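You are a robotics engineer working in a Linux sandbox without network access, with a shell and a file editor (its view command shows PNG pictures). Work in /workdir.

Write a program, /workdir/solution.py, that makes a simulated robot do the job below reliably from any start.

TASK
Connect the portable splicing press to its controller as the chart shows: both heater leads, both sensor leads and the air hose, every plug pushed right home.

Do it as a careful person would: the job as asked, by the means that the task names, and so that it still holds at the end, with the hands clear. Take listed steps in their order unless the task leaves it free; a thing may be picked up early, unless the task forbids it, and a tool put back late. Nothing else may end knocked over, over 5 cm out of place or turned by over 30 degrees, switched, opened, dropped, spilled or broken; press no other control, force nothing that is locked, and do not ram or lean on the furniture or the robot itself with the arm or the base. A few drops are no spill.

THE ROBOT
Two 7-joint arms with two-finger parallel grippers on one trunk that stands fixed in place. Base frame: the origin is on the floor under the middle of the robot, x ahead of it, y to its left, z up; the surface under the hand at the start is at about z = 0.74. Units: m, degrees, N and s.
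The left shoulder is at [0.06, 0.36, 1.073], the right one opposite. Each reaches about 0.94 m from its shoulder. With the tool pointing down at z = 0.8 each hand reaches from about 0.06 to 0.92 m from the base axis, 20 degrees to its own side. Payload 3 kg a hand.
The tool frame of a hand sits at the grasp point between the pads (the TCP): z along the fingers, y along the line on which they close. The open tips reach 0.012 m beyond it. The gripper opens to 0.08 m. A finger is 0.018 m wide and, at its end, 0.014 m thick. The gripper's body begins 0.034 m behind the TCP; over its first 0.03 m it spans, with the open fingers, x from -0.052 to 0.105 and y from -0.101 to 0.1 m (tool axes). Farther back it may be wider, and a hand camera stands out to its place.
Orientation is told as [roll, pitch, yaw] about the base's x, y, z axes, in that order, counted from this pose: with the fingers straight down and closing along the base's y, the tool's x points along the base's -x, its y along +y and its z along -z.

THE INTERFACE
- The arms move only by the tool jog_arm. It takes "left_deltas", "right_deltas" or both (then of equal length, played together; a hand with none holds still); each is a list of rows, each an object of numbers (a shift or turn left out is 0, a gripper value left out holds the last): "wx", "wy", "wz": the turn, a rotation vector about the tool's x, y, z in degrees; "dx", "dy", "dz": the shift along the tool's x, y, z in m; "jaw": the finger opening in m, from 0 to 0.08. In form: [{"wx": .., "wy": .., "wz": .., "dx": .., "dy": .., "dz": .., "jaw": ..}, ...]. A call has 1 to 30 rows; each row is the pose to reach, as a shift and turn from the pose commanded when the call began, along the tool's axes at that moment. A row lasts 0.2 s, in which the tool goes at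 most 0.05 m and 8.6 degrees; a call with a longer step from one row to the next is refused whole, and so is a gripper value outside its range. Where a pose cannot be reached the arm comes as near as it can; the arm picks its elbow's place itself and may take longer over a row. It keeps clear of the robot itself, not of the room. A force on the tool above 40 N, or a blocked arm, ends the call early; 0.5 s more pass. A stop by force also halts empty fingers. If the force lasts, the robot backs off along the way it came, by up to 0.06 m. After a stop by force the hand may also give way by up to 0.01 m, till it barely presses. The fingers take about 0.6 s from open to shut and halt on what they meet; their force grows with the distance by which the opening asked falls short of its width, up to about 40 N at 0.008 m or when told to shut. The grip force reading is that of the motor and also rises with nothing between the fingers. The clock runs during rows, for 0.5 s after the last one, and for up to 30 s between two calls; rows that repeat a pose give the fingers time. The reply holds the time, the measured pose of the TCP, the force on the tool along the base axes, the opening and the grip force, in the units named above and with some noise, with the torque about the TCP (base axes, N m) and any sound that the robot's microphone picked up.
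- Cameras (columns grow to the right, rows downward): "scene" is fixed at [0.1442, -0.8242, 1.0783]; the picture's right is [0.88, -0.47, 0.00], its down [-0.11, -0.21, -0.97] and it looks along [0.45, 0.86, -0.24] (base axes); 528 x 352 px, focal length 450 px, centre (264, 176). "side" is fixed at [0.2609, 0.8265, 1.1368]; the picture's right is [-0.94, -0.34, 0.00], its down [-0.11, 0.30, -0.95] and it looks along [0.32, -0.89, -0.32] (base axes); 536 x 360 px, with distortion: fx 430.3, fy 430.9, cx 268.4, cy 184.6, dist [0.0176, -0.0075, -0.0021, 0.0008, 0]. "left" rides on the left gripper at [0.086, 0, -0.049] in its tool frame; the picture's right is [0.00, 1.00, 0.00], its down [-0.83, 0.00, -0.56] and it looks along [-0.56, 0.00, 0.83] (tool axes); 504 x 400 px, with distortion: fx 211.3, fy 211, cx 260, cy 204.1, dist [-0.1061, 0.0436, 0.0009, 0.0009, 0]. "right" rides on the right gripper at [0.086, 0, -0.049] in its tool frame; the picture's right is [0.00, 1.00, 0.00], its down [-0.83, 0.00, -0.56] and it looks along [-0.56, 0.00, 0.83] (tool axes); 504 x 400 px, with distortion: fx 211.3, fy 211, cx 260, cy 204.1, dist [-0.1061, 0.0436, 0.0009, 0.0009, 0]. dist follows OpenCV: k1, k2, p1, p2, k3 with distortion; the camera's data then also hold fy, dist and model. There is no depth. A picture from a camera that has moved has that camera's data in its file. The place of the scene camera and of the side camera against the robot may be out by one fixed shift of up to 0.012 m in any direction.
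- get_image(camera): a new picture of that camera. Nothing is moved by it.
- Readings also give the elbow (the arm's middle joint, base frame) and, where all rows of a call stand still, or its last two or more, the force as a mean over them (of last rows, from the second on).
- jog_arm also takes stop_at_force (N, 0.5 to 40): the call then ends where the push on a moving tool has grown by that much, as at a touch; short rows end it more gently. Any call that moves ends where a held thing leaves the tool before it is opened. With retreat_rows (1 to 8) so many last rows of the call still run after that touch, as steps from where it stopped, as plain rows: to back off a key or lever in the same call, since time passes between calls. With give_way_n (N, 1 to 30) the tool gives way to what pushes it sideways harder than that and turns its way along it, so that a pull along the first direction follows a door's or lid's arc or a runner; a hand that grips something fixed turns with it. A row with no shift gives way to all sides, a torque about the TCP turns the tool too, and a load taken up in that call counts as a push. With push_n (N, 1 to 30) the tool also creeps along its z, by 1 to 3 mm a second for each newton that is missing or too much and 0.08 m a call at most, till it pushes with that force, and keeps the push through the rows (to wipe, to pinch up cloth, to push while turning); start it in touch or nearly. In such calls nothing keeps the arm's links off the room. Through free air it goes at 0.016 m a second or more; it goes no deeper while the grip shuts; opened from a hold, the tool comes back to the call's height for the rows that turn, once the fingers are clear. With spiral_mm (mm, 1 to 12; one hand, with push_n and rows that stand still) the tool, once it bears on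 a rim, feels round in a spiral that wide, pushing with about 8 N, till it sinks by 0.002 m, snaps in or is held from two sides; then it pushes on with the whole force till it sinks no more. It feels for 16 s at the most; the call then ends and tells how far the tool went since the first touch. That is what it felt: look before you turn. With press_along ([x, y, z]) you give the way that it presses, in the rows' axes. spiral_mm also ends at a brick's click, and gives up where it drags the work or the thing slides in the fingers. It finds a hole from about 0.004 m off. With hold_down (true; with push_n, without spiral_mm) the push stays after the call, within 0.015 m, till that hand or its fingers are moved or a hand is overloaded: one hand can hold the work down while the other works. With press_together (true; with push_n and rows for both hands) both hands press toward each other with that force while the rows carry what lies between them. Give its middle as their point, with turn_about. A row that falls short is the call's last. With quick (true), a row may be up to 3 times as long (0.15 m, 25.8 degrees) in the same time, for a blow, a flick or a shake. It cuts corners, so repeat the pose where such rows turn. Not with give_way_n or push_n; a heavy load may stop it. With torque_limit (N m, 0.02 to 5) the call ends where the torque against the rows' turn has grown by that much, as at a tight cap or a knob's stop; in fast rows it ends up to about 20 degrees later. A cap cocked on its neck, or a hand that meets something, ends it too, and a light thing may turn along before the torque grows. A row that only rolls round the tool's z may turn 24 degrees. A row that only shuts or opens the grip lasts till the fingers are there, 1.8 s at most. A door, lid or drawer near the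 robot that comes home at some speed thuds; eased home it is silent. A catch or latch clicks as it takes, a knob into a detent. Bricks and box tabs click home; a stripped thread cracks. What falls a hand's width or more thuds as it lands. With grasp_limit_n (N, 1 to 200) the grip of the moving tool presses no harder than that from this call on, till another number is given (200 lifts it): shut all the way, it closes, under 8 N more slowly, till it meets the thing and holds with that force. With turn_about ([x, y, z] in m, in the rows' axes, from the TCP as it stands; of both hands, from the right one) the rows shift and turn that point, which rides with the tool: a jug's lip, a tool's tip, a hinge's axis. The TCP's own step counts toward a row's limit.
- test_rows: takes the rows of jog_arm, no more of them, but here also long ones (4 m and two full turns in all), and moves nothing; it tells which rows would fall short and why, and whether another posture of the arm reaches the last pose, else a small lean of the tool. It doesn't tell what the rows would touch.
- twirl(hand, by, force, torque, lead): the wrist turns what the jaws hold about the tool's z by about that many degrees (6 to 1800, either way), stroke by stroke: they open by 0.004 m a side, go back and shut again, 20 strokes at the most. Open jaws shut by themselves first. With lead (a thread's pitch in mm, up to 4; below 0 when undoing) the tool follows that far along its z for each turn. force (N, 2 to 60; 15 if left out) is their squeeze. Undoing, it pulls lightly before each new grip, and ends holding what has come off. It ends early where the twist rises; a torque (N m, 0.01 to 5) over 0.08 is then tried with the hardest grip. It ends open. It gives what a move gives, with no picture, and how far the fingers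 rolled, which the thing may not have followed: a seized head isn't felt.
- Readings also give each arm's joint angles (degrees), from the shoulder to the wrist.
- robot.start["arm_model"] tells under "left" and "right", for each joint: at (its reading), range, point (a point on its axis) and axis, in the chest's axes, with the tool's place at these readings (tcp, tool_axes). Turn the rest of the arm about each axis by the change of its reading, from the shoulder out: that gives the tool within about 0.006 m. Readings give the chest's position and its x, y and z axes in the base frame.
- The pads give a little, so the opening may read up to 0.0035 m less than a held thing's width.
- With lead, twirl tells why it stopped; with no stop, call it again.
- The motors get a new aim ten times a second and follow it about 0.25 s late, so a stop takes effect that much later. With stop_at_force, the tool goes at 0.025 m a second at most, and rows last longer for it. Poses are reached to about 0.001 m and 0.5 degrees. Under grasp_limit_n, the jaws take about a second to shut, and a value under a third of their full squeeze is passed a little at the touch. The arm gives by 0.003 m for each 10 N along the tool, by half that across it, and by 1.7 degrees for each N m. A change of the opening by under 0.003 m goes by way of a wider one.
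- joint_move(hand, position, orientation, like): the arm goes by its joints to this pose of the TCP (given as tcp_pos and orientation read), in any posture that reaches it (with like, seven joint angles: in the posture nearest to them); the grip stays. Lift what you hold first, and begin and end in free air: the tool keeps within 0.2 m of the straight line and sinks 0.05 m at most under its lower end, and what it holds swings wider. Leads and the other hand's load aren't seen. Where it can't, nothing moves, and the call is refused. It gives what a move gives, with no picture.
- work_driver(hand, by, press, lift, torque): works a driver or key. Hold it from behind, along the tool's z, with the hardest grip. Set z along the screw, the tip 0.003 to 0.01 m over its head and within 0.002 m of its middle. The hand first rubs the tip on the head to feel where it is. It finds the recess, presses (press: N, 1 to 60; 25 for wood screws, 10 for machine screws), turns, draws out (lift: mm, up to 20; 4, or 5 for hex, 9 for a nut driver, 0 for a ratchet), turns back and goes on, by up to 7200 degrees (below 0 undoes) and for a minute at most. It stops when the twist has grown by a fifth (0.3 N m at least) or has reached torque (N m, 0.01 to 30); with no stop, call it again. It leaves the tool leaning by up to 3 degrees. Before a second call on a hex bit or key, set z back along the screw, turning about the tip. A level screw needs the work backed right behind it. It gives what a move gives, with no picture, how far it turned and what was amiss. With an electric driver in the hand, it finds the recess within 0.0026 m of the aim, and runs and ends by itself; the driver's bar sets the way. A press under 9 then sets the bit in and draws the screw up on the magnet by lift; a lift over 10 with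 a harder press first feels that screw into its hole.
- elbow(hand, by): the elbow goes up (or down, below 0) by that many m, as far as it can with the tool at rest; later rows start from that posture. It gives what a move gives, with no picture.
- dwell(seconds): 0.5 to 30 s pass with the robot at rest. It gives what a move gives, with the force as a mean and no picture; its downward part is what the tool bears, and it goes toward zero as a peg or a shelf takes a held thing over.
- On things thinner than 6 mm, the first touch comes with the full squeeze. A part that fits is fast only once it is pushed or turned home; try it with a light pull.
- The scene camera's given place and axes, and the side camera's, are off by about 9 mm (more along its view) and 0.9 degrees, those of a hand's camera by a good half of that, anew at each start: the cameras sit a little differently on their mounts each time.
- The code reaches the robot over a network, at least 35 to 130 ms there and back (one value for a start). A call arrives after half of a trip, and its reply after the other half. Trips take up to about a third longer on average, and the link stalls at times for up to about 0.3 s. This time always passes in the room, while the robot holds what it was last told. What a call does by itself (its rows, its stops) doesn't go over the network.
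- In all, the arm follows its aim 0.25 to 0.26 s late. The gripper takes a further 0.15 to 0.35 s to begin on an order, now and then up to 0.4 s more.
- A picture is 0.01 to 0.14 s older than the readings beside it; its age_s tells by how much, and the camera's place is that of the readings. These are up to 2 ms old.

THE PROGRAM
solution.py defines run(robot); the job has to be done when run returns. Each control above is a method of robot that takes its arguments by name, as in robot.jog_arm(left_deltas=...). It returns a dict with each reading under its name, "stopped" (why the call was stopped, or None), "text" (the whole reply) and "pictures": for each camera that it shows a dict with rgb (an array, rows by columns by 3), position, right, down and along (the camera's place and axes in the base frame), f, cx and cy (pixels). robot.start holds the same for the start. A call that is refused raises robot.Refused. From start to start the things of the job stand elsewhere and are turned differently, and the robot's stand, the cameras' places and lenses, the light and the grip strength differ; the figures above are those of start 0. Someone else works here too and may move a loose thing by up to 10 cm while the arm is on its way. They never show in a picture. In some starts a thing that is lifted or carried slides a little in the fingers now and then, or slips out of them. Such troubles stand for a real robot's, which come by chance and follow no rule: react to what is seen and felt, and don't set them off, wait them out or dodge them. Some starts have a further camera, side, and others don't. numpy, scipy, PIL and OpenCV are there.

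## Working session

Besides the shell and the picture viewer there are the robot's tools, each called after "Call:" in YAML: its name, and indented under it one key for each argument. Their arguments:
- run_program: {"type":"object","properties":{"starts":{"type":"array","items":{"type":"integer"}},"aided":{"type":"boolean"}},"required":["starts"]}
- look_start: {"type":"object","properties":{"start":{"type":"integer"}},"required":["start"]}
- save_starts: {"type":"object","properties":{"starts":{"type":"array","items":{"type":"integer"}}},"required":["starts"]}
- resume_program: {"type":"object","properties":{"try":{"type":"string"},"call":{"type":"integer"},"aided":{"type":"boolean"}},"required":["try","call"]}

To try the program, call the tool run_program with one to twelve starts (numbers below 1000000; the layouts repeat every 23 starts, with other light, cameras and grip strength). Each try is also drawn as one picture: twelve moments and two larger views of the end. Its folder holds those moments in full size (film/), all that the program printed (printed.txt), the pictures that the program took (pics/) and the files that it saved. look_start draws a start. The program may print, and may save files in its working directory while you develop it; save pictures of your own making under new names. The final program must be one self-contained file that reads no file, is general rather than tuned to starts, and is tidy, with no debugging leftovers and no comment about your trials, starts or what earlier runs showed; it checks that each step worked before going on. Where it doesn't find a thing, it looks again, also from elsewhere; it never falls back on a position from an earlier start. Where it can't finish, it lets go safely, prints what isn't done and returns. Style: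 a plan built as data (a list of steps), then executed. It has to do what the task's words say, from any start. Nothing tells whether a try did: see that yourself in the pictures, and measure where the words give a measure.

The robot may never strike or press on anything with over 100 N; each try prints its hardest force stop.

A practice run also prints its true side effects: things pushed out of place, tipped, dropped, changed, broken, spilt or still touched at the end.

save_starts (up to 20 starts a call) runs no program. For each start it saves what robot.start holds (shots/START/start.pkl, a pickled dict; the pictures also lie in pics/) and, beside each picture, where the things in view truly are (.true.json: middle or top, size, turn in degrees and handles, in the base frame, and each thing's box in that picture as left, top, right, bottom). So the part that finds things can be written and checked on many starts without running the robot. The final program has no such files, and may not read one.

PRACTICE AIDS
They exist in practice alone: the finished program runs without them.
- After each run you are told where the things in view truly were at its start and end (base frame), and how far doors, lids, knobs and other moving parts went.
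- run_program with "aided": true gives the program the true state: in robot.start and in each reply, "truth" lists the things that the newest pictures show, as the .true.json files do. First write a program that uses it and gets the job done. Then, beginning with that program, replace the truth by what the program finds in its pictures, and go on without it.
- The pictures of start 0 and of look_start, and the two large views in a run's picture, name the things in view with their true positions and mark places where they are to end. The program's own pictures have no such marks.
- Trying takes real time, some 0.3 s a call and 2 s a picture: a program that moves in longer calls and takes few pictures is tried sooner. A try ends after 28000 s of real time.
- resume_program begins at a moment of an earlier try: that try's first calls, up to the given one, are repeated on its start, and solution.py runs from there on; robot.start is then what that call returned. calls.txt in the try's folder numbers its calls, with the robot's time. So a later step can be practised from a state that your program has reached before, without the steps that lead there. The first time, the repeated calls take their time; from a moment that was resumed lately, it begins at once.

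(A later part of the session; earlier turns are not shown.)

```bash
cd /workdir; cat src/p4_plan.py
```

```text
# ---------------------------------------------------------------- planning

ROOMY = 0.02
DEEP, SHALLOW = 0.0054, 0.0027


class Space:
    """The machines and plugs that a hand has to keep clear of; stub is how much of a seated plug's cord counts too."""

    def __init__(self, machines, seated, loose=(), stub=0.0):
        self.machines, self.seated, self.loose, self.stub = machines, seated, loose, stub
        self.bench = float(np.mean([machine.origin[2] for machine in machines] or [BENCH_Z]))
        self.boxes = [box for machine in machines for box in machine.boxes()]
        balls = [np.c_[box.corners(), np.zeros(8)] for box in self.boxes]
        for plug in (*seated, *loose):
            lead = plug.lead
            along = np.linspace(-0.5, 0.5, 4) * (lead.barrel - lead.radius)
            balls.append(np.c_[plug.at(along), np.full(4, lead.radius)])
            balls.append(np.c_[[plug.tip, plug.tail], np.full(2, 0.005)])
        balls += [np.c_[np.linspace(plug.tail, plug.tail - stub * plug.axis, 4), np.full(4, 0.005)] for plug in seated]
        self.balls = np.vstack([(0, 0, 0, 0), *balls])

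    def including(self, loose):
        return Space(self.machines, self.seated, loose, self.stub)

    def with_cords(self):
        return Space(self.machines, self.seated, self.loose, 0.04)

    def clearance(self, pose, jaw, held=None):
        boxes, points = hand_shape(int(round(jaw * 1000)))
        if held is not None:
            points = np.vstack([points, held.world(outline((-0.01, -0.01, -0.01), (0.01, 0.01, PIN)))])
        points = pose.world(points)
        near = box_gaps(pose.local(self.balls[:, :3])[:, None], boxes[:, 0], boxes[:, 1]).min(axis=1) - self.balls[:, 3]
        return float(min([near.min()] + [box.gap(points).min() for box in self.boxes]))

    def floor_under(self, point):
        under = np.r_[point[:2], self.bench + 0.01]
        return max([self.bench] + [box.corners()[:, 2].max() for box in self.boxes if box.gap(under) < 0])

    def headroom(self, pose, jaw):
        """Height of the hand's lowest point over the bench."""
        return float(pose.world(hand_shape(int(round(jaw * 1000)))[1])[:, 2].min() - self.bench)

    def among_cords(self, pose, jaw):
        """Whether the hand is low enough to meet a heap of leads, or where one with both ends seated may arch."""
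        points = pose.world(hand_shape(int(round(jaw * 1000)))[1])
        arches = [(np.minimum(a.tail, b.tail) - (0.2, 0.02, 0.2), np.maximum(a.tail, b.tail) + (0, 0.02, 0.06))
                  for a, b in combinations(self.seated, 2) if a.colour == b.colour]
        return self.headroom(pose, jaw) < 0.06 or any(box_gaps(points, *arch).min() < 0 for arch in arches)

    def route(self, start, goal, jaw, held=None, floor=0.0):
        """The quickest clear way, as a list of (pose, whether it is tight there), at least as high as floor."""
        ends = [start, goal]
        least = min([ROOMY / 2] + [self.clearance(pose, jaw, held) - 0.001 for pose in ends])
        lowest = min([0.03] + [self.headroom(pose, jaw) - 0.002 for pose in ends])
        ways = [ends] if floor <= min(pose.position[2] for pose in ends) else []
        level = max(start.position[2], goal.position[2], floor)
        for rise, *backs in product((0, 0.04, 0.08, 0.13, 0.19), (0, 0.06, 0.12), (0, 0.06, 0.12)):
            corners = [end.raised_to(level + rise).shifted([-back, 0, 0]) for end, back in zip(ends, backs)]
            ways.append([start, *corners, goal])
        ways = [[step for a, b in zip(way, way[1:]) for step in a.steps_to(b, 0.015, 7.5)] for way in ways]
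        best, best_cost, corded = None, np.inf, self.with_cords()
        for steps in sorted(ways, key=len):
            cost, tight = len(steps), []
            for pose in steps:
                tight.append(corded.clearance(pose, jaw, held) < ROOMY)
                blocked = self.headroom(pose, jaw) < lowest or (tight[-1] and self.clearance(pose, jaw, held) < least)
                cost += np.inf if blocked else 8 * tight[-1]
                if cost >= best_cost:
                    break
            else:
                best, best_cost = list(zip(steps, tight)), cost
        if best is None:
            raise Trouble("there is no clear way for the hand")
        return [(pose, tight or self.among_cords(pose, jaw)) for pose, tight in best]


@dataclass
class Grip:
    """A way to take hold of a lead; tips is the fingertips' height over the bench, radius that of the part
    between them, and aligned is how the plug lies once the fingers have shut. With a stroke, the fingers
    make that move over the bench instead and take along what lies in their way."""
    pose: Pose
    jaw: float
    facing: float
    tips: float
    aligned: Plug
    radius: float
    cost: float
    firm: bool = False
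    stroke: np.ndarray = None

    @property
    def on_cord(self):
        return self.radius < self.aligned.lead.radius


def jaw_for(radius, skew, margin):
    slant = np.radians(min(abs(skew), 80))
    return min(OPEN, 2 * (radius / np.cos(slant) + 0.014 * np.tan(slant)) + margin)


def grip_on(plug, point, axis, radius, facing, lean, margin, bite, bench):
    """The grip round a point of a lead that runs along axis there, with the fingertips this bite under the point."""
    frame, skew = tool_frame(facing, lean), wrapped(facing - bearing(axis), 180)
    tilt = np.radians(lean)
    tips = max(point[2] - bite - bench, 0.0008)
    rise = bench + tips + 0.012 * np.cos(tilt) + 0.009 * abs(np.sin(tilt)) - point[2]
    position = point + rise * UP - min(rise, 0.007) * np.tan(tilt) * heading(facing)
    way = turn(UP * skew) @ axis
    aligned = Plug(plug.colour, point + way * ((plug.middle - point) @ axis), way)
    strain = max(abs(wrapped(facing)) - 95, 0) / 30
    return Grip(Pose(position, frame), jaw_for(radius, skew, margin), facing, tips, aligned, radius,
                (skew / 40) ** 2 + strain + 0.3 * (margin < 0.01))


def clutter(grip, top, others):
    """The risk, from 0 to about 1.5, that the fingers land on another lead or pinch it too."""
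    ground = plane_grid(np.r_[grip.pose.position[:2], top.corner[2]], heading(grip.facing), heading(grip.facing + 90),
                        26, int((grip.jaw + 0.029) / 0.001), 0.001)
    heights = top.read(others, ground)
    area = np.clip((heights[heights > 0] - grip.tips) / 0.003 + 0.1, 0.04, 1).sum()
    return float(min(area / 50, 1) + area / 600)


def room_for(grip, space):
    gaps = [space.clearance(grip.pose.shifted(UP * rise), grip.jaw) for rise in (0, 0.03)]
    if grip.stroke is not None:
        gaps += [space.including(()).clearance(grip.pose.shifted(grip.stroke * part), grip.jaw) for part in (0.5, 1)]
    return min(gaps)


def fits(grips, space):
    return any(room_for(grip, space) > 0.004 for grip in grips)


def repeats(grip, earlier):
    if grip.stroke is not None and earlier.stroke is not None:
        return unit(grip.stroke) @ unit(earlier.stroke) > 0.7
    return grip.pose.near(earlier.pose, 0.03, 20) and abs(grip.tips - earlier.tips) < 0.001


def ranked(grips, space, top, others, tried):
    """Those grips for which there is room, the best first. The more has been tried, the better a firm one is."""
    usable, corded = [], space.with_cords()
    for grip in grips:
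        gap = room_for(grip, space)
        if gap > 0.001:
            again = 1.5 * sum(repeats(grip, earlier) for earlier in tried)
            squeeze = max(0.015 - gap, 0) * 60 + 6 * (gap < 0.004) + 2 * (corded.clearance(grip.pose, grip.jaw) < 0)
            risk = 7 * clutter(grip, top, others) - 0.4 * len(tried) if grip.firm else 3 * clutter(grip, top, others)
            usable.append(replace(grip, cost=grip.cost + squeeze + again + risk))
    return sorted(usable, key=lambda grip: grip.cost)


def firm_grips(plug, machine, lean, bench, skews=(0, -10, 10, -20, 20, -30, 30)):
    """Grips with which this plug can go into the machine; a shallow one stays above cords beside the barrel."""
    lean += np.sign(lean) * min(np.degrees(np.arcsin(plug.axis[2])), 0)
    if machine.name == "press":
        point, facing = plug.at(plug.lead.barrel / 2 - 0.0085 - 0.44 * plug.lead.barrel), bearing(plug.axis)
    else:
        point, facing = plug.at(plug.lead.barrel / 2 - 0.016), bearing(-plug.axis)
    grips = []
    for skew, (bite, cost), margin in product(skews, ((DEEP, 0), (SHALLOW, 0.3)), (0.013, 0.008)):
        grip = grip_on(plug, point, plug.axis, plug.lead.radius, facing + skew, lean, margin, bite, bench)
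        grips.append(replace(grip, firm=True, cost=grip.cost + cost))
    return grips


def cord_places(plug, top, arched):
    """Points of the plug's cord, each with its direction towards the plug and a cost. The fingers could
    catch in the leads that are arched, those with both ends seated, which may also run just outside the map."""
    arches = np.any([top.masks[colour] & (colour in arched) for colour in CHART], axis=0)
    arches[[0, -1]] = arches[:, [0, -1]] = bool(arched)
    arches = distance_from(arches, top.pitch)
    for line in top.cords(plug.colour):
        for before, point, after in zip(line[:-2:2], line[1:-1:2], line[2::2]):
            way, far = unit(after - before), distance(point, plug.tail)
            if far > 0.015:
                yield (np.r_[point[:2], top.bench + plug.lead.cord_radius], way * np.sign(way @ (plug.middle - point)),
                       15 * far + 100 * max(0.05 - top.read(arches, point), 0))


def loose_grips(plug, top, on_cord=()):
    """Grips on the barrel, on the pin or at these places on the cord that are good enough to move the plug elsewhere.
    A slant of about 65 degrees would let the barrel slip; squeezing it end to end is a last resort."""
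    lead, places, any_lean = plug.lead, [], (0, 18, 30, -30)
    if plug.seen:
        pin = plug.at(lead.barrel / 2 + 0.0125)
        places += [(plug.middle, plug.axis, lead.radius, (0, 15, 30, 42, 52), any_lean, lead.radius - 0.0015, 2.0),
                   (plug.middle, plug.axis, lead.radius, (0, 15, 30), any_lean, SHALLOW, 2.4),
                   (pin, plug.axis, lead.pin_radius, (0,), any_lean, SHALLOW, 2.7),
                   (pin, plug.axis, lead.pin_radius, (15, 30), (0,), SHALLOW, 2.7),
                   (plug.middle, plug.axis, lead.radius, (78, 90), any_lean, lead.radius - 0.0015, 7.0)]
    places += [(point, axis, lead.cord_radius, (0, 20, 40), any_lean, lead.cord_radius, 3 + cost)
               for point, axis, cost in on_cord]
    grips = []
    for point, axis, radius, skews, leans, bite, cost in places:
        facings = {round(wrapped(bearing(axis) + skew * way + back))
                   for skew in skews for way in (1, -1) for back in (0, 180)}
        for facing, lean in product(sorted(facings), leans):
            if -95 <= facing <= 120:
                grip = grip_on(plug, point, axis, radius, facing, lean, 0.011, bite, top.bench)
                grips.append(replace(grip, cost=cost + 0.8 * grip.cost + abs(lean) / 100 + (grip.jaw == OPEN)))
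    return grips


def aloft_grips(plug, bench):
    """Grips on a plug that is off the bench, across its axis and the deeper the better."""
    grips = []
    for facing, lean, short in product(range(-90, 121, 15), (0, 20, 40, -25), (0.003, 0.007, 0.0105)):
        frame = tool_frame(facing, lean)
        _, across, along = abs(plug.axis @ frame)
        skew, way = np.degrees(np.arcsin(min(across, 1))), heading(facing + 180 * (heading(facing) @ plug.axis < 0.2))
        if skew < 46:
            pose, jaw = Pose(plug.middle - short * frame[:, 2], frame), jaw_for(plug.lead.radius, skew, 0.015)
            grips.append(Grip(pose, jaw, facing, plug.middle[2] - bench, replace(plug, axis=way), plug.lead.radius,
                              (skew / 40) ** 2 + 2 * along ** 4 + 100 * short))
    return grips


def rakes(plug, space, on_cord):
    """Ways to draw a lead that lies close along a machine's front, or on the controller, out into the open.
    One finger of the open hand reaches farther into a corner than the shut fingers do."""
    lead, found = plug.lead, []
    places = [(plug.at(-0.004), plug.axis, lead.radius, 4.0)] * plug.seen
    places += [(point, axis, lead.cord_radius, 5 + cost) for point, axis, cost in on_cord]
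    for (point, axis, radius, cost), machine in product(places, space.machines):
        low, high = BLOCKS[machine.name][0]
        x, y, _ = machine.pose.local(point)
        depth, floor = low[0] - x, space.floor_under(point)
        tips = max(radius - 0.004, 0.0012) if floor == space.bench else floor - space.bench + 0.0055
        if not (-0.1 < depth < 0.075 and abs(y) < high[1] + 0.04 and abs(axis @ heading(machine.yaw)) < 0.7
                and 0 < point[2] - floor < 0.02):
            continue
        for slew, lean, past, finger in product((0, 12, -12, 30, -30), (20, 30), (1.6, 1.1, 0.6), (0, 1, -1)):
            facing, stroke = machine.yaw + slew, max(0.07 - depth, 0.03) + past * radius
            way, frame, aside = heading(facing), tool_frame(facing, lean), finger * (OPEN / 2 + 0.007)
            corner = Pose(np.r_[point[:2], space.bench + tips] + past * radius * way, frame)
            pose = Pose(corner.world([-0.009, aside, -0.012]), frame)
            if not finger or distance(pose.world([0, aside, 0]), plug.middle) > 0.04:
                price = cost + (slew / 30) ** 2 + lean / 100 + (1.6 - past) / 2 + 1.5 * abs(finger)
                found.append(Grip(pose, OPEN * abs(finger), facing, tips, plug, radius, price, stroke=-stroke * way))
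    return found


def sweeps(plug, space, top, others):
    """Ways to push leads that lie close beside the barrel away from it, from beyond its pin or behind its boot."""
    def crowd(middle, away):
        patch = plane_grid(middle, plug.axis, away, 26, 28, 0.001)
        return {colour for colour, mask in top.masks.items()
                if np.count_nonzero(top.read(others, patch) * top.read(mask, patch)) > 30}

    found, ground = [], np.r_[plug.middle[:2], top.corner[2]]
    beyond, behind = plug.lead.barrel / 2 + PIN, -plug.lead.barrel / 2 - BOOT
    spots = [*product((beyond + 0.019, beyond + 0.035), (0, -0.008, -0.016)),
             (behind - 0.016, 0.014), (behind - 0.035, 0.014)]
    for side, (along, aside), reach in product((90, -90), spots, (0.04, 0.026)):
        away = heading(bearing(plug.axis) + side)
        line, facing = ground + along * heading(bearing(plug.axis)), wrapped(bearing(away), 180)
        pose = Pose(np.r_[line[:2], top.bench + 0.0138] + aside * away, tool_frame(facing, 0))
        stroke = (reach - min(aside, 0)) * away
        if (crowd(ground + (plug.lead.radius + 0.012) * away, away) & crowd(line + (aside + 0.02) * away, away)
                and min(box.gap(pose.position + stroke) for box in space.boxes) > 0.05):
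            found.append(Grip(pose, 0.0, facing, 0.0018, plug, 0.0, 0.8 + 8 * abs(along) - 10 * reach, stroke=stroke))
    return found


def with_sweeps(grips, plug, space, top, others, tried):
    """The ranked grips, and among them the sweeps, each priced with the best grip that it would make way for."""
    def unswept(points):
        return np.all([(points - plug.middle) @ sweep.stroke < 0 for sweep in clearing], axis=0)

    found = ranked(grips, space, top, others, tried)
    clearing = [sweep for sweep in ranked(sweeps(plug, space, top, others), space, top, others, tried)
                if clutter(sweep, top, others) < 0.4]
    if clearing:
        cells = top.spots(np.indices(others.shape)[::-1].transpose(1, 2, 0), 0.0035)
        staying = [other for other in space.loose
                   if unswept(other.middle) or (other.middle - plug.middle) @ plug.axis < 0.015]
        for grip in ranked(grips, space.including(staying), top, others * unswept(cells), tried)[:1]:
            found += [replace(sweep, cost=sweep.cost + grip.cost) for sweep in clearing]
    return sorted(found, key=lambda grip: grip.cost)


def seatings(space, machine, colour, held):
    """Tool poses that have the held plug home in its socket, with their clearances; the best first."""
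    found = []
    for roll in range(-45, 46, 5):
        pose, jaw = machine.home(colour, roll).carrying(held), 2 * CHART[colour].radius + 0.008
        gap = min(space.clearance(pose.shifted(-back * machine.inward), jaw) for back in (0, 0.02, 0.04))
        found.append((pose, min(gap, space.headroom(pose, jaw)), roll))
    return [(pose, gap) for pose, gap, roll in sorted(found, key=lambda f: abs(f[2]) * 1e-4 - min(f[1], 0.012))]


def usual_hold(machine, colour, lean):
    """The plug's pose in the tool's frame when it is gripped squarely with this lean."""
    grip = firm_grips(Plug(colour, UP * CHART[colour].radius, heading(0)), machine, lean, 0.0)[0]
    return grip.pose.sees(grip.aligned.pose)


def lean_for(space, machine, colour):
    """The fingers' lean with which the hand has most room at this socket."""
    def room(lean):
        return min(seatings(space, machine, colour, usual_hold(machine, colour, lean))[0][1], 0.008)

    return 30 if machine.name == "press" else max((-39, -35, -31, -27), key=room)


def resting_places(top, plug, machine, anchor, trailing):
    """Free places on the bench where this plug could lie, the best first; anchor is where its other end is fast,
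    trailing how far it hangs from the hand.
    A good place neither drags the cord along, nor bows it, nor lays it across others."""
    outward, found = OUTWARD[machine.name], []
    free = distance_from((top.others(plug) > 0) | ~top.seen, top.pitch)
    inland = distance_from(~top.top, top.pitch)
    cord = top.cord_from(plug, 0.2)
    root = cord[-1] - heading(90 * outward) * (0.2 - 0.01 * len(cord))
    foreign = [mask for colour, mask in top.masks.items() if colour != plug.colour]
    front = min(low[0] for low, _ in BLOCKS[machine.name])
    depths = np.arange(min(0.04 + 0.6 * trailing, 0.15), 0.28, 0.01)
    for depth, side, slew in product(depths, np.arange(-0.06, 0.31, 0.02), (0, 15, 30, 45)):
        middle = machine.pose.world([front - depth, side * outward, plug.lead.radius])
        laid = Plug(plug.colour, middle, heading(machine.yaw + 90 * outward - slew))
        line = laid.at(np.linspace(-0.035, 0.025, 7))
        room = top.read(free, line).min()
        taut = anchor is not None and distance(anchor, middle) > CORD - 0.03
        if room < 0.012 or top.read(inland, line).min() < 0.05 or taut:
            continue
        crossed = sum(top.read(mask, np.linspace(laid.tail, root, 100)[:70]).sum() > 1 for mask in foreign)
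        pull = distance(middle, root) - distance(plug.middle, root)
        strain = max(-pull, 0) * 20 + max(pull, 0) * (12 if anchor is None else -3)
        bend = abs(wrapped(bearing(laid.axis) - bearing(middle - root)))
        cost = 8 * distance(middle, plug.middle) + strain + 80 * max(0.033 - room, 0) + 0.5 * crossed + bend / 150
        found.append((cost, laid))
    return [laid for _, laid in sorted(found, key=lambda f: f[0])]
```

```bash
cd /workdir; cat src/p0_head.py; cat src/p3_arm.py
```

```text
"""Connect the splicing press to its controller: five leads, ten plugs.

The hand cameras find both machines by their sockets, and the leads by their colours. The left hand serves the
press and the right hand the controller. A plug that cannot go straight to its socket is first given room or laid
in a better place. It counts as home once it is heard to snap in. PLAN, at the end, lists the steps.
"""
import re
from collections import Counter
from contextlib import suppress
from dataclasses import dataclass, replace
from functools import lru_cache
from itertools import combinations, groupby, islice, product

import cv2
import numpy as np
from scipy.optimize import least_squares
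from scipy.spatial.transform import Rotation

UP = np.array([0.0, 0.0, 1.0])
BENCH_Z = 0.74


# ---------------------------------------------------------------- the equipment

@dataclass(frozen=True)
class Lead:
    """A lead and the plug at either end of it; lengths in m."""
    socket: str
    hue: float
    radius: float
    barrel: float
    pin_radius: float
    cord_radius: float


PIN, BOOT, CORD = 0.013, 0.010, 0.54

CHART = {
    "red": Lead("upper heat", 2, 0.010, 0.034, 0.0065, 0.0035),
    "black": Lead("lower heat", None, 0.010, 0.034, 0.0065, 0.0035),
    "blue": Lead("air", 216, 0.008, 0.028, 0.0045, 0.0035),
    "green": Lead("upper sensor", 140, 0.007, 0.028, 0.0032, 0.0022),
    "yellow": Lead("lower sensor", 50, 0.007, 0.028, 0.0032, 0.0022),
}

# A machine's frame: x away from the robot, y to the left, z up, origin on the bench under AIR.
SOCKETS = {
    "press": {"upper heat": (0, 0.105, 0.100), "lower heat": (0, 0.055, 0.045), "air": (0, 0, 0.140),
              "upper sensor": (0, -0.055, 0.100), "lower sensor": (0, -0.105, 0.045)},
    "controller": {"upper heat": (0, 0.104, 0.0618), "lower heat": (0, 0.052, 0.0618), "air": (0, 0, 0.0618),
                   "upper sensor": (0, -0.052, 0.0618), "lower sensor": (0, -0.104, 0.0618)},
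}
INWARD = {"press": (1.0, 0, 0), "controller": (0, 0, -1.0)}
BLOCKS = {
    "press": [((0.0005, -0.150, 0), (0.121, 0.150, 0.157))],
    "controller": [((-0.048, -0.140, 0), (0.092, 0.140, 0.061)), ((0.053, -0.140, 0), (0.092, 0.140, 0.132))],
}
HAND_FOR = {"press": "left", "controller": "right"}
OUTWARD = {"press": 1, "controller": -1}


# ---------------------------------------------------------------- geometry

def unit(v):
    v = np.asarray(v, float)
    return v / np.linalg.norm(v, axis=-1, keepdims=True)


def turn(degrees):
    """Rotation matrix of a rotation vector."""
    return Rotation.from_rotvec(np.asarray(degrees, float), degrees=True).as_matrix()


def turn_of(matrix):
    return Rotation.from_matrix(matrix).as_rotvec(degrees=True)


def axes(z, x):
    """Frame with this z axis and its x axis as near to x as can be."""
    z = unit(z)
    x = unit(np.asarray(x, float) - np.dot(x, z) * z)
    return np.column_stack([x, np.cross(z, x), z])


def heading(degrees):
    return np.array([np.cos(np.radians(degrees)), np.sin(np.radians(degrees)), 0.0])


def bearing(v):
    return float(np.degrees(np.arctan2(v[1], v[0])))


def distance(a, b):
    return float(np.linalg.norm(np.asarray(a) - b))


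def wrapped(degrees, period=360):
    return (degrees + period / 2) % period - period / 2


def box_gaps(points, low, high):
    """Distance of points from an upright box, below zero inside it."""
    out = np.maximum(low - points, points - high)
    return np.linalg.norm(np.maximum(out, 0), axis=-1) + np.minimum(out.max(axis=-1), 0)


@dataclass
class Pose:
    position: np.ndarray
    frame: np.ndarray

    def shifted(self, by):
        return Pose(self.position + by, self.frame)

    def drawn_back(self, by):
        return self.shifted(-by * self.frame[:, 2])

    def raised_to(self, z):
        return self.shifted(UP * max(z - self.position[2], 0.0))

    def pitched(self, degrees):
        """With the z axis this much nearer to straight up."""
        return Pose(self.position, turn(degrees * unit(np.cross(self.frame[:, 2], UP))) @ self.frame)

    def near(self, other, shift, degrees):
        return (distance(self.position, other.position) < shift
                and np.linalg.norm(turn_of(self.frame.T @ other.frame)) < degrees)

    def world(self, local):
        return np.asarray(local, float) @ self.frame.T + self.position

    def local(self, points):
        return (np.asarray(points) - self.position) @ self.frame

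    def sees(self, other):
        """The other pose in this one's frame."""
        return Pose(self.local(other.position), self.frame.T @ other.frame)

    def carrying(self, held):
        """The tool pose that brings a thing, held so in the tool's frame, to this pose."""
        frame = self.frame @ held.frame.T
        return Pose(self.position - frame @ held.position, frame)

    def steps_to(self, other, shift, degrees):
        move, twist = other.position - self.position, turn_of(other.frame @ self.frame.T)
        count = int(max(1, np.ceil(np.linalg.norm(move) / shift), np.ceil(np.linalg.norm(twist) / degrees)))
        return [Pose(self.position + move * k / count, turn(twist * k / count) @ self.frame)
                for k in range(1, count + 1)]


@dataclass
class Box:
    pose: Pose
    low: tuple
    high: tuple

    def gap(self, points):
        return box_gaps(self.pose.local(points), np.array(self.low), np.array(self.high))

    def corners(self):
        return self.pose.world(list(product(*zip(self.low, self.high))))

    def hides(self, eye, points):
        start = self.pose.local(eye)
        way = self.pose.local(points) - start + 1e-9
        a, b = (self.low - start) / way, (self.high - start) / way
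        enters, leaves = np.minimum(a, b).max(axis=-1), np.maximum(a, b).min(axis=-1)
        return (enters < np.minimum(leaves, 1)) & (leaves > 0)


def standing(position, yaw):
    return Pose(np.asarray(position, float), turn(UP * yaw))


@dataclass
class Machine:
    name: str
    origin: np.ndarray
    yaw: float

    @property
    def pose(self):
        return standing(self.origin, self.yaw)

    @property
    def inward(self):
        return self.pose.frame @ INWARD[self.name]

    @property
    def middle(self):
        return np.mean([self.socket(colour) for colour in CHART], axis=0)

    def socket(self, colour):
        return self.pose.world(SOCKETS[self.name][CHART[colour].socket])

    def home(self, colour, roll):
        """A plug's pose in its socket; the side that was its top looks up, or at the robot."""
        top = UP if self.name == "press" else -heading(self.yaw)
        return Pose(self.socket(colour), axes(self.inward, top) @ turn([0, 0, roll]))

    def seated_plug(self, colour):
        return Plug(colour, self.socket(colour) - self.inward * CHART[colour].barrel / 2, self.inward)

    def face_axes(self):
        left = heading(self.yaw + 90)
        return left, np.cross(self.inward, left)

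    def boxes(self):
        return [Box(self.pose, low, high) for low, high in BLOCKS[self.name]]


@dataclass
class Plug:
    """The middle of a plug's barrel and the way its pin points; one not seen is inferred from its cord."""
    colour: str
    middle: np.ndarray
    axis: np.ndarray
    seen: bool = True

    @property
    def lead(self):
        return CHART[self.colour]

    @property
    def tip(self):
        return self.at(self.lead.barrel / 2 + PIN)

    @property
    def pose(self):
        """At the barrel's front, with z along the pin and x up."""
        return Pose(self.at(self.lead.barrel / 2), axes(self.axis, [0.001, 0, 1]))

    @property
    def tail(self):
        return self.at(-self.lead.barrel / 2 - BOOT)

    def at(self, along):
        return self.middle + np.multiply.outer(along, self.axis)

    def aloft(self, bench):
        return self.middle[2] > bench + self.lead.radius + 0.009

    def box(self, margin):
        reach = self.lead.radius + margin
        return Box(self.pose, (-reach, -reach, -self.lead.barrel - BOOT - margin), (reach, reach, 0))

    def rims(self):
        angles = np.linspace(0, 2 * np.pi, 24, endpoint=False)
        circle = np.c_[np.cos(angles), np.sin(angles), 0 * angles] @ self.pose.frame.T * self.lead.radius
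        return np.vstack([self.at(end * self.lead.barrel / 2) + circle for end in (-1, 1)])


# ---------------------------------------------------------------- the hand's shape

LEVEL = np.diag([-1.0, 1.0, -1.0])
CAMERA = Pose(np.array([0.086, 0, -0.049]), axes([-0.5624, 0, 0.8269], [0, 1, 0]))
OPEN = 0.08
EASY_POSTURE = (0, 10, 0, 120, 0, 55, 0)


def outline(low, high, step=0.012):
    """Points along the edges of a box."""
    lines = [np.linspace(a, b, int(np.ceil((b - a) / step)) + 1) for a, b in zip(low, high)]
    points = np.stack(np.meshgrid(*lines), axis=-1).reshape(-1, 3)
    return points[(np.isclose(points, low) | np.isclose(points, high)).sum(axis=1) >= 2]


HAND_BODY = np.array([((-0.020, -0.101, -0.060), (0.020, 0.101, -0.034)),
                      ((-0.026, -0.103, -0.088), (0.026, 0.103, -0.060)),
                      ((-0.032, -0.104, -0.100), (0.032, 0.104, -0.088)),
                      ((-0.052, -0.020, -0.080), (-0.020, 0.020, -0.044)),
                      ((0.075, -0.014, -0.070), (0.100, 0.014, -0.044)),
                      ((-0.058, -0.078, -0.230), (0.058, 0.078, -0.105))])
FINGER = np.array([((-0.009, 0, -0.022), (0.009, 0.014, 0.012)), ((-0.011, 0.008, -0.034), (0.011, 0.026, -0.022))])


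@lru_cache(maxsize=None)
def hand_shape(jaw_mm):
    """The hand as boxes in the tool frame, and points along their edges."""
    finger = FINGER + [0, jaw_mm / 2000, 0]
    boxes = np.vstack([HAND_BODY, finger, np.sort(finger * [1, -1, 1], axis=1)])
    return boxes, np.vstack([outline(low, high) for low, high in boxes])


def own_shadow(pose, jaw):
    """Boxes round the parts of the hand that its own camera sees."""
    boxes = [Box(pose, (-0.02, -0.2, -0.06), (0.03, 0.2, -0.029))]
    for side in (1, -1):
        for inner, outer, back, front in ((-0.004, 0.017, -0.014, 0.015), (0.003, 0.032, -0.04, -0.002)):
            low, high = sorted(side * (jaw / 2 + np.array([inner, outer])))
            boxes.append(Box(pose, (-0.012, low, back), (0.012, high, front)))
    return boxes


def tool_frame(facing, lean):
    """Tool axes from above, with the camera looking along facing and the fingers leaning that way."""
    return turn(UP * facing) @ turn([0, -lean, 0]) @ LEVEL


def camera_at(eye, facing=0.0, lean=0.0):
    frame = tool_frame(facing, lean)
    return Pose(eye - frame @ CAMERA.position, frame)


def viewpoint(target, azimuth, elevation, reach, roll=0.0):
    """Tool pose that puts the target in the middle of the hand camera's picture."""
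    along = heading(azimuth) * np.cos(np.radians(elevation)) - UP * np.sin(np.radians(elevation))
    frame = axes(along, np.cross(UP, heading(azimuth))) @ turn([0, 0, roll]) @ CAMERA.frame.T
    return Pose(target - reach * along - frame @ CAMERA.position, frame)


# ---------------------------------------------------------------- the robot

class Trouble(Exception):
    """Something did not turn out as planned."""


class OutOfReach(Trouble):
    """The arm fell short of its goal."""


class Refusal(Trouble):
    """The robot would not take a call."""


class Met(Trouble):
    """The hand met something on its way."""


class Link:
    """The robot's controls, its latest readings and everything it has heard."""

    def __init__(self, robot):
        self.robot, self.readings, self.sounds = robot, robot.start, []

    def call(self, control, **arguments):
        try:
            reply = getattr(self.robot, control)(**arguments)
        except self.robot.Refused as refusal:
            raise Refusal(f"{control} was refused: {refusal}")
        if "left_tcp_pos" in reply:
            self.readings = reply
        for line in re.findall(r"heard: (.*)", reply["text"]):
            self.sounds += re.findall(r"[a-z]+", line)
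        return reply


class Arm:
    def __init__(self, link, hand):
        self.link, self.hand, self.mount = link, hand, np.zeros(6)
        self.outward = 1 if hand == "left" else -1

    def reading(self, name):
        return np.array(self.link.readings[f"{self.hand}_{name}"], float)

    @property
    def pose(self):
        return Pose(self.reading("tcp_pos"),
                    Rotation.from_euler("xyz", self.reading("orientation"), degrees=True).as_matrix() @ LEVEL)

    @property
    def width(self):
        return float(self.reading("gripper_width"))

    @property
    def wrist_spare(self):
        """How many degrees farther the wrist can bend back."""
        return self.reading("joint angles")[5] - self.link.robot.start["arm_model"][self.hand]["range"][5][0]

    def rows(self, poses, jaw=None):
        here, grip = self.pose, {} if jaw is None else {"jaw": float(jaw)}
        moves = [np.r_[here.local(pose.position), turn_of(here.frame.T @ pose.frame)] for pose in poses]
        return [dict(zip(("dx", "dy", "dz", "wx", "wy", "wz"), move.tolist()), **grip) for move in moves]

    def jog(self, rows, **options):
        """Play the rows; the answer tells why they were stopped, if they were."""
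        return self.link.call("jog_arm", **{f"{self.hand}_deltas": rows}, **options)["stopped"]

    def reaches(self, *waypoints):
        reply = self.link.call("test_rows", **{f"{self.hand}_deltas": self.rows(waypoints)})
        return "every row is in reach" in reply["text"]

    def play(self, poses, jaw, step, rest, **options):
        """Go through closely spaced poses, as many to a row as step allows."""
        last, picked = self.pose, []
        for pose, following in zip(poses, poses[1:] + [None]):
            if following is None or len(last.steps_to(following, step, 8)) > 1:
                picked += last.steps_to(pose, 0.048, 8.3)
                last = pose
        picked += picked[-1:] * rest
        for first in range(0, len(picked), 30):
            stopped = self.jog(self.rows(picked[first:first + 30], jaw), **options)
            if stopped:
                return stopped
        return None

    def follow(self, *waypoints, jaw=None, step=0.04, rest=0, **options):
        poses = [self.pose]
        for waypoint in waypoints:
            poses += poses[-1].steps_to(waypoint, step, 8)
        return self.play(poses[1:], jaw, step, rest, **options)

    def settle(self, pose, within=0.0005):
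        for _ in range(3):
            if distance(self.pose.position, pose.position) > within:
                self.follow(pose, rest=1)

    def unwind(self, pose):
        """Come to this pose, high in free air, and if there is a way, to a posture far from the joints' ends."""
        astray = distance(self.pose.position, pose.position) > 0.01
        if not astray and abs(self.reading("joint angles") - EASY_POSTURE)[[0, 2, 4]].max() < 40:
            return
        orientation = Rotation.from_matrix(pose.frame @ LEVEL).as_euler("xyz", degrees=True)
        for posture in [{"like": list(EASY_POSTURE)}, {}][:1 + astray]:
            with suppress(Refusal):
                if self.link.call("joint_move", hand=self.hand, position=pose.position.tolist(),
                                  orientation=orientation.tolist(), **posture)["stopped"]:
                    raise Met("the arm met something as it changed its posture")
                return
        if astray:
            raise OutOfReach("the arm found no way to its goal")

    def set_jaw(self, jaw):
        if self.jog([{"jaw": float(jaw)}] * 2):
            self.jog([{"jaw": float(jaw)}] * 2)

    def look(self):
        picture = self.link.call("get_image", camera=self.hand)["pictures"][self.hand]
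        return View(picture, self.hand, self.mount, own_shadow(self.pose, self.width))
```

```bash
cd /workdir; cat tr.sh; ls -d runs/031* 2>/dev/null || ls -d */031* ; ./tr.sh 031_start141 | cut -c1-200 | head -120
```

```text
#!/bin/bash
# tr.sh RUN [from_call] [to_call]
d=$(ls -d /workdir/runs/$1* | tail -1)
awk -v a=${2:-0} -v b=${3:-99999} '$1>=a && $1<=b' $d/trace.txt | grep -v -e 'test:' -e 'joints:' | grep -v "stop:.*\['snap'\]" | sed -E 's/ q \[.*//; s/stop: stopped in row [0-9]+ \([a-z]+ hand\): /stop: /; s/it sank and bears[^[]*/SANK /; s/the force on the tool changed[^[]*/touch /; s/off\(mm\) lat\/up\/in//; s/^ +//; s/ +/ /g; s/, /,/g' | cut -d' ' -f1,3- | cut -c1-150
runs/031_start115
runs/031_start117
runs/031_start118
runs/031_start124
runs/031_start127
runs/031_start130
runs/031_start131
runs/031_start136
runs/031_start138
runs/031_start141
runs/031_start147
runs/031_start164
0 STEP 0 survey controller
10 STEP 1 survey press
22 STEP 2 calibrate
22 STEP 3 free_leads
25 caught press blue
36 grip blue [0.69,0.179] 103 RAKE r8.0 t4 face -2 skew 75 lean 30 jaw 0 cost 5.3 [(90,0)]
42 stop: touch [] [0.6987,0.1747,0.7698] [0.2,0.1,-0.2]
44 raked [0.659,0.176,0.81]
46 caught press blue
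57 grip blue [0.66,0.173] 115 r8.0 t2 face -35 skew 30 lean 30 jaw 46 cost 2.8 [(90,0)]
63 picked firm=False w 14.7 [12.9,0.1,2.8]
67 stop: touch [] [0.7595,-0.1455,0.8645] [0.0,-0.8,1.0]
68 stop: the force on the tool passed its limit at 40 N (the readings are from after the [] [0.7595,-0.144,0.861] [-0.6,-0.2,-0.8]
68 tipped right [-1.0,-0.0,-1.0] [0.013,0.002,-0.003]
71 pinned False [0.444,0.044,0.78]
82 caught controller blue
99 grip blue [0.813,-0.341] -72 PITCH 4 z0 r8.0 t2 face 93 skew -15 lean 18 jaw 35 cost 2.3 [(95,1)]
106 picked firm=False w 14.9 [13.2,0.0,2.8]
107 stop: touch [] [0.7047,-0.4213,0.7818] [0.7,1.9,-0.7]
107 TROUBLE travel the hand met something on its way
110 stop: touch [] [0.7561,-0.1068,0.8637] [0.4,0.4,0.3]
111 tipped left [-16.0,-1.0,6.0] [0.035,-0.001,0.003]
112 stop: touch [] [0.6678,-0.419,0.7794] [2.4,4.7,-0.7]
114 stop: touch [] [0.6683,-0.4194,0.7776] [2.4,5.1,-2.3]
114 pinned True [0.668,-0.419,0.778]
119 stop: touch [] [0.7562,-0.1062,0.864] [-1.1,0.7,0.2]
120 tipped left [-16.0,-1.0,2.0] [0.034,-0.003,0.001]
121 stop: touch [] [0.6326,-0.4018,0.7794] [5.1,5.5,-1.6]
123 stop: touch [] [0.6326,-0.4005,0.7782] [4.9,5.1,-1.7]
123 pinned True [0.633,-0.4,0.778]
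128 stop: touch [] [0.7562,-0.106,0.8631] [-0.5,1.3,0.2]
129 tipped left [-17.0,-2.0,4.0] [0.033,-0.0,-0.0]
130 stop: touch [] [0.5895,-0.3548,0.7806] [5.7,1.8,-1.8]
132 stop: touch [] [0.5889,-0.3554,0.7799] [6.6,3.8,-1.8]
132 pinned True [0.589,-0.355,0.78]
133 stop: touch [] [0.589,-0.3556,0.7587] [3.7,0.3,0.3]
150 STEP 4 connect press yellow
160 grip yellow [0.662,0.125] 31 firm r7.0 t2 face 31 skew 0 lean 30 jaw 27 cost 0.0 [(89,0)]
167 picked firm=True w 12.7 [-16.7,-0.3,20.8]
168 lifted up/lat/fwd [1.0,-0.0,1.0] tilt 89
170 lined spare 33
173 mouth up/lat/fwd [1.0,-1.0,1.0] tilt 89
174 insert True [0.2,-0.6,-0.6] w 12.8
176 STEP 6 connect press green
185 grip green [0.495,0.3] 104 firm r7.0 t2 face 94 skew -10 lean 30 jaw 32 cost 0.1 [(90,0)]
193 picked firm=True w 12.4 [-16.5,-0.2,21.3]
194 lifted up/lat/fwd [0.0,-0.0,2.0] tilt 90
197 lined spare 31
201 mouth up/lat/fwd [0.0,-0.0,1.0] tilt 90
202 insert True [0.2,-0.5,-0.8] w 12.5
204 STEP 8 connect press black
214 grip black [0.577,0.369] 82 firm r10.0 t5 face 82 skew 0 lean 30 jaw 33 cost 0.0 [(90,0)]
221 picked firm=True w 18.6 [-19.1,-0.1,20.9]
222 lifted up/lat/fwd [0.0,1.0,0.0] tilt 90
224 lined spare 16
229 mouth up/lat/fwd [0.0,0.0,0.0] tilt 90
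230 insert True [0.3,0.1,0.3] w 18.6
232 STEP 10 connect press blue
241 grip blue [0.541,0.052] 163 PITCH -1 z4 r4.5 t9 face -17 skew 0 lean 0 jaw 20 cost 2.8 [(88,4)]
249 picked firm=False w 7.0 [-13.0,-0.1,8.9]
252 stop: touch [] [0.5139,0.0739,0.7877] [4.0,-2.0,-1.8]
252 TROUBLE travel the hand met something on its way
263 ALOFT blue [0.54,0.061] 155 PITCH 0 z10
264 grip blue [0.54,0.061] 155 PITCH 0 z10 r8.0 t18 face -45 skew -20 lean 0 jaw 42 cost 1.3 [(90,6)]
272 picked firm=False w 14.3 [13.9,-0.2,3.7]
275 stop: touch [] [0.5373,0.0597,0.7886] [4.7,-2.2,-2.7]
275 TROUBLE travel the hand met something on its way
290 grip blue [0.543,0.065] 156 PITCH -0 z4 r8.0 t9 face -39 skew -15 lean 0 jaw 35 cost 3.0 [(89,4)]
298 picked firm=False w 14.4 [14.4,0.6,9.3]
301 stop: touch [] [0.5411,0.0634,0.7891] [6.2,-3.8,-2.2]
301 TROUBLE travel the hand met something on its way
316 grip blue [0.543,0.065] 156 PITCH -2 z2 r8.0 t8 face -24 skew 0 lean 0 jaw 27 cost 2.8 [(88,3)]
323 picked firm=False w 14.7 [14.9,-0.2,10.5]
326 stop: touch [] [0.5429,0.0675,0.7881] [6.3,-4.2,-2.7]
326 TROUBLE travel the hand met something on its way
337 ALOFT None
344 grip blue [0.546,0.07] 152 r8.0 t5 face 2 skew 30 lean 0 jaw 45 cost 2.9 [(86,1)]
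352 picked firm=False w 14.6 [15.3,1.1,10.8]
355 stop: touch [] [0.5398,0.0735,0.7852] [5.4,-4.8,-2.2]
355 TROUBLE travel the hand met something on its way
373 grip blue [0.543,0.076] 152 r8.0 t2 face -28 skew 0 lean 0 jaw 27 cost 2.0 [(86,1)]
378 picked firm=False w 14.5 [13.4,-0.1,5.9]
381 stop: touch [] [0.5456,0.074,0.7973] [5.4,-3.7,-4.0]
381 TROUBLE travel the hand met something on its way
392 grip blue [0.545,0.079] 150 firm r8.0 t3 face 120 skew -30 lean 30 jaw 48 cost -1.0 [(86,1)]
397 picked firm=True w 14.4 [-17.8,0.6,21.7]
398 lifted up/lat/fwd [1.0,0.0,4.0] tilt 89
400 stop: touch [] [0.5502,0.0682,0.7932] [5.8,-4.8,-2.6]
400 TROUBLE travel the hand met something on its way
401 stop: touch [] [0.5453,0.0671,0.795] [5.2,-2.6,-2.1]
401 TROUBLE travel the hand met something on its way
412 ALOFT None
420 grip blue [0.533,0.074] 154 PITCH -5 z1 firm r8.0 t7 face 124 skew -30 lean 25 jaw 48 cost -0.4 [(86,1)]
428 TROUBLE pick the fingers missed the blue plug
442 grip blue [0.534,0.077] 150 PITCH -4 z1 firm r8.0 t4 face 120 skew -30 lean 26 jaw 48 cost -0.9 [(86,1)]
449 picked firm=True w 14.7 [-17.8,-0.0,22.6]
450 lifted up/lat/fwd [-0.0,1.0,2.0] tilt 85
452 stop: the held thing left the tool; the commanded pose is now the measured one ['thud'] [0.5298,0.0703,0.805] [-0.4,-0.3,0.2]
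452 TROUBLE travel the hand met something on its way
453 insert False [-90.2,-105.2,-192.9] w 0.0
453 TROUBLE lay_down the blue plug slipped out of the fingers
455 FAILED the blue plug would not go into the press
455 END
```

```bash
cd /workdir; cat src/z_dev.py; cat dev.py; cat sh.py; cat mk.py
```

```text
import pickle, time, traceback
RESUME=%RESUME%
ONLY=%ONLY%
LOG=[]; TR=open('trace.txt','w'); N=[RESUME['n'] if RESUME else 0]; JOB=[None]; TAG=['']
def note(*a):
    print('%4d %6.1f'%(N[0],JOB[0].link.readings['time']),*a,file=TR,flush=True)
def r3(v,k=3): return np.round(np.asarray(v,float),k).tolist()
def state():
    j=JOB[0]
    return dict(n=N[0],machines={k:(m.origin.tolist(),float(m.yaw)) for k,m in j.machines.items()},mounts={h:a.mount.tolist() for h,a in j.arms.items()},seated=sorted(j.seated),parked=sorted(j.parked))
_call=Link.call
def call(self,control,**k):
    t0=self.readings['time']; q0='hand' in k and r3(self.readings[k['hand']+'_joint angles'],0); N[0]+=1; r=_call(self,control,**k)
    if control=='get_image':
        p=r['pictures'][k['camera']]
        LOG.append(dict(state(),tag=TAG[0],hand=k['camera'],pic={a:b for a,b in p.items() if a!='rgb'},read={a:b for a,b in self.readings.items() if a not in('pictures','text','truth')},truth=r.get('truth')))
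    if control=='joint_move': note('   joints:',k['hand'],q0,'->',r3(r[k['hand']+'_joint angles'],0),'%.1fs'%(r['time']-t0))
    if control=='test_rows' and 'every row is in reach' not in r['text']: note('   test:',r['text'][:150].replace('\n',' '))
    if r.get('stopped') or 'heard' in r['text']:
        h='left' if 'left_deltas' in k else 'right'
        note('   stop:',str(r.get('stopped'))[:110],re.findall('heard: (.*)',r['text']),r[h+'_tcp_pos'],r[h+'_ft_force'])
    return r
Link.call=call
def wrap(cls,name,before=None,after=None):
    f=getattr(cls,name)
    def g(self,*a,**k):
        if before: before(self,*a,**k)
        try: r=f(self,*a,**k)
        except Trouble as t:
            if not getattr(t,'told',0): note('  TROUBLE',name,t); t.told=1
            raise
        if after: after(self,r,*a,**k)
        return r
    g.__name__=name; setattr(cls,name,g)
def pl(p): return '%s %s %.0f'%(p.colour,r3(p.middle[:2]),bearing(p.axis))+' UNSEEN'*(not p.seen)+(' PITCH %.0f z%.0f'%(np.degrees(np.arcsin(p.axis[2])),(p.middle[2]-0.74-p.lead.radius)*1e3) if abs(p.axis[2])>1e-6 else '')
def gr(g,p): return 'firm' *g.firm+('' if g.stroke is None else 'RAKE' if g.radius else 'SWEEP %.0f'%bearing(g.stroke))+' r%.1f t%.0f face %.0f skew %.0f lean %.0f jaw %.0f cost %.1f'%(g.radius*1e3,g.tips*1e3,g.facing,wrapped(g.facing-bearing(p.axis),180),np.degrees(np.arcsin(g.pose.frame[:,2]@heading(g.facing))),g.jaw*1e3,g.cost)
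def tag(t): TAG[0]=t
wrap(Job,'look_down',lambda s,name,*a:tag('over'))
wrap(Job,'inspect',lambda s,name,*a:tag('inspect'),lambda s,r,name:note('  seated',len(s.seated)))
wrap(Job,'caught_lead',None,lambda s,r,name:r and note('  caught',name,r))
wrap(Job,'tip_back',None,lambda s,_,a,r:note('  tipped',a.hand,r3(a.reading('ft_force'),0),r3(a.pose.position-r.position)))
wrap(Job,'pinned',None,lambda s,r,a,c:note('  pinned',r,r3(a.pose.position)))
def kt0(s,v,name): CUR2['m']=s.machines[name]
def kt(s,r,v,name):
    a,b=CUR2['m'],s.machines[name]
    if a is not b: note('  MOVED',name,r3((b.origin-a.origin)*1e3,1),'%.1f'%(b.yaw-a.yaw))
CUR2={}
wrap(Job,'keep_track',kt0,kt)
wrap(Job,'close_look',lambda s,arm,p,*a:tag('close '+p.colour))
wrap(Job,'choose_grip',None,lambda s,g,arm,top,p,*a:note('  grip',pl(p),gr(g,p),[(t['tilt'],round((t['centre'][2]-.74-p.lead.radius)*1e3)) for t in LOG[-1]['truth'] or [] if 'plug' in t['name'] and t['name'].startswith(p.colour) and distance(t['centre'],p.middle)<0.03]))
wrap(Job,'pick',None,lambda s,r,name,*a:note('  raked',r3(s.arms[HAND_FOR[name]].pose.position)) if not r else note('  picked firm=%s w %.1f'%(r[0].firm,s.arms[HAND_FOR[name]].width*1e3),r3(r[1].position*1e3,1)))
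wrap(Job,'lay_down',None,lambda s,r,name,*a:note('  laid',r3(s.arms[HAND_FOR[name]].pose.position[:2]),'face %.0f'%bearing(-s.arms[HAND_FOR[name]].pose.frame[:,0])))
def ins(s,r,name,c,held,*_):
    a=s.arms[HAND_FOR[name]]; m=s.machines[name]; d=a.pose.world(held.position)-m.socket(c)
    note('  insert',r,'off(mm) lat/up/in',r3([d@v*1e3 for v in(*m.face_axes(),m.inward)],1),'w %.1f'%(a.width*1e3),'q',r3(a.reading('joint angles'),0))
CUR={}
def probe(s,name,c,held,what):
    a=s.arms[HAND_FOR[name]]; tag(what+' '+c); a.look(); l=LOG[-1]; l['held']=(held.position,held.frame); lead=CHART[c]
    T=[t for t in l['truth'] or [] if t['name'].startswith(c) and 'plug' in t['name']]
    if not T: return
    t=min(T,key=lambda t:distance(t['centre'],a.pose.position)); d=held.local(a.pose.local(t['centre']))*1e3+[0,0,lead.barrel*500-1.5]
    note('   %s up/lat/fwd'%what,r3(d,0),'tilt',t['tilt'])
def ins0(s,name,c,held,*_): CUR.update(name=name,c=c,held=held); probe(s,name,c,held,'lifted')
wrap(Job,'insert',ins0,ins)
wrap(Job,'push',lambda s,arm,m,sp:sp>1 and probe(s,*CUR.values(),'mouth'),lambda s,r,*a:r or probe(s,*CUR.values(),'jam'))
wrap(Job,'find_aloft',lambda s,*a:tag('aloft'),lambda s,r,*a:note('  ALOFT',r and pl(r)))
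wrap(Job,'line_up',None,lambda s,r,arm,*a:note('  lined spare %.0f'%arm.wrist_spare))
wrap(Job,'slip_out',lambda s,a,k:note('  SLIPOUT',k))
for _n in('travel','find_plug','let_go'): wrap(Job,_n)
def run(robot):
    job=JOB[0]=Job(robot); plan=PLAN; t0=time.time(); bad=[]
    if RESUME:
        job.machines={k:Machine(k,np.array(o),y) for k,(o,y) in RESUME['machines'].items()}; job.seated=set(RESUME['seated']); job.parked=set(RESUME['parked']); job.link.sounds+=['snap']*len(job.seated)
        for h,m in RESUME['mounts'].items(): job.arms[h].mount=np.array(m)
    try:
        for k,(step,*a) in enumerate(PLAN):
            if (RESUME and k<RESUME['step']) or (ONLY and k>=ONLY): continue
            if step.__name__=='connect' and tuple(a) in job.seated: continue
            if step.__name__=='secure' and job.pops==job.link.sounds.count('pop') or step.__name__=='inspect' and a[0] in job.inspected: continue
            note('STEP',k,step.__name__,*[x for x in a if isinstance(x,str)]); LOG.append(dict(state(),step=k))
            try: getattr(job,step.__name__)(*a)
            except Trouble as t: note('FAILED',t); print('FAILED',k,t); bad.append(k)
            if bad: break
    except Exception: print(traceback.format_exc()[-900:])
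    finally:
        note('END'); print('seated',len(job.seated),'pops',job.link.sounds.count('pop'),'fast',job.all_fast(),'real %.0f'%(time.time()-t0))
        pickle.dump(LOG,open('log.pkl','wb'))
def print(*a,_p=print,**k):
    if 'file' in k or 'trying again' not in str(a[0]): _p(*a,**k)
import glob,pickle,time,os,sys
for _f in sorted(glob.glob('/workdir/src/p[0-9]_*.py')): exec(compile(open(_f).read(),_f,'exec'))
import tl
np.set_printoptions(precision=4,suppress=True,linewidth=200)
ALL=pickle.load(open('/workdir/truth_all.pkl','rb'))
def rundir(n): return sorted(glob.glob('/workdir/runs/%s*'%n))[-1]
def log(n): return pickle.load(open(rundir(n)+'/log.pkl','rb'))
class Fake:
    start={}
def revive(n,call):
    """job and view of a logged picture"""
    l=next(l for l in tl.pics(n) if l['n']>=call); j=Job(Fake); j.link.readings=l['read']
    j.machines={k:Machine(k,np.array(o),y) for k,(o,y) in l['machines'].items()}; j.seated=set(l['seated'])
    a=j.arms[l['hand']]; a.mount=np.array(l['mounts'][l['hand']])
    pic=dict(l['pic'],rgb=cv2.imread(l['file'])[...,::-1].copy())
    return j,View(pic,l['hand'],a.mount,own_shadow(a.pose,a.width)),l
COL=dict(red=(255,0,0),black=(0,0,0),blue=(0,0,255),green=(0,200,0),yellow=(255,255,0))
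def draw(t,plugs=(),lines=()):
    im=np.full(t.seen.shape+(3,),120,np.uint8); im[t.top]=170; im[t.seen&t.top]=230; im[t.dark]=70
    for c,m in t.masks.items(): im[m]=COL[c]
    for p in plugs:
        cv2.polylines(im,[t.silhouette(p).round().astype(np.int32)],True,(255,0,255)); cv2.line(im,*[tuple(t.cells(q).round().astype(int).tolist()) for q in(p.middle,p.at(0.035))],(255,0,255))
    for l in lines: cv2.polylines(im,[t.cells(l).round().astype(np.int32)],False,(0,255,255))
    return np.ascontiguousarray(im.transpose(1,0,2)[::-1,::-1])
def true_plugs(l,colour):
    out=[]
    for t in l.get('truth') or []:
        if t['name'].startswith(colour) and 'plug' in t['name']: out.append(t)
    return out
"""sh.py RUN [call...]  : shows the hand pictures nearest after these calls"""
import sys
from tl import *
ims=[]
for a in sys.argv[1:]:
    if '_' in a: L=pics(a); continue
    l=next(l for l in L if l['n']>=int(a)); im=cv2.imread(l['file'])[::-1,::-1,::-1].copy()[30:]
    cv2.putText(im,'%d %s %s'%(l['n'],l['hand'][0],l['tag']),(5,im.shape[0]-8),0,0.6,(255,0,255),2); ims.append(im)
save('a',grid(ims,4 if len(ims)>6 else 3 if len(ims)>4 else 2))
"""mk.py [final] [only=N] [resume=RUN:STEP]"""
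import sys,glob,pickle
src=''.join(open(f).read() for f in sorted(glob.glob('/workdir/src/p[0-9]_*.py')))
o=dict(a.split('=') for a in sys.argv[1:] if '=' in a); res=None
if 'resume' in o:
    r,k=o['resume'].split(':'); L=pickle.load(open(sorted(glob.glob('/workdir/runs/%s*'%r))[-1]+'/log.pkl','rb'))
    res=[l for l in L if l.get('step')==int(k)][0]; print('resume at call',res['n'])
if 'final' not in sys.argv:
    src+=open('/workdir/src/z_dev.py').read().replace('%RESUME%',repr(res)).replace('%ONLY%',o.get('only','0'))
    if 'extra' in o: src+=open('/workdir/src/'+o['extra']).read()
open('/workdir/solution.py','w').write(src); compile(src,'s','exec')
```

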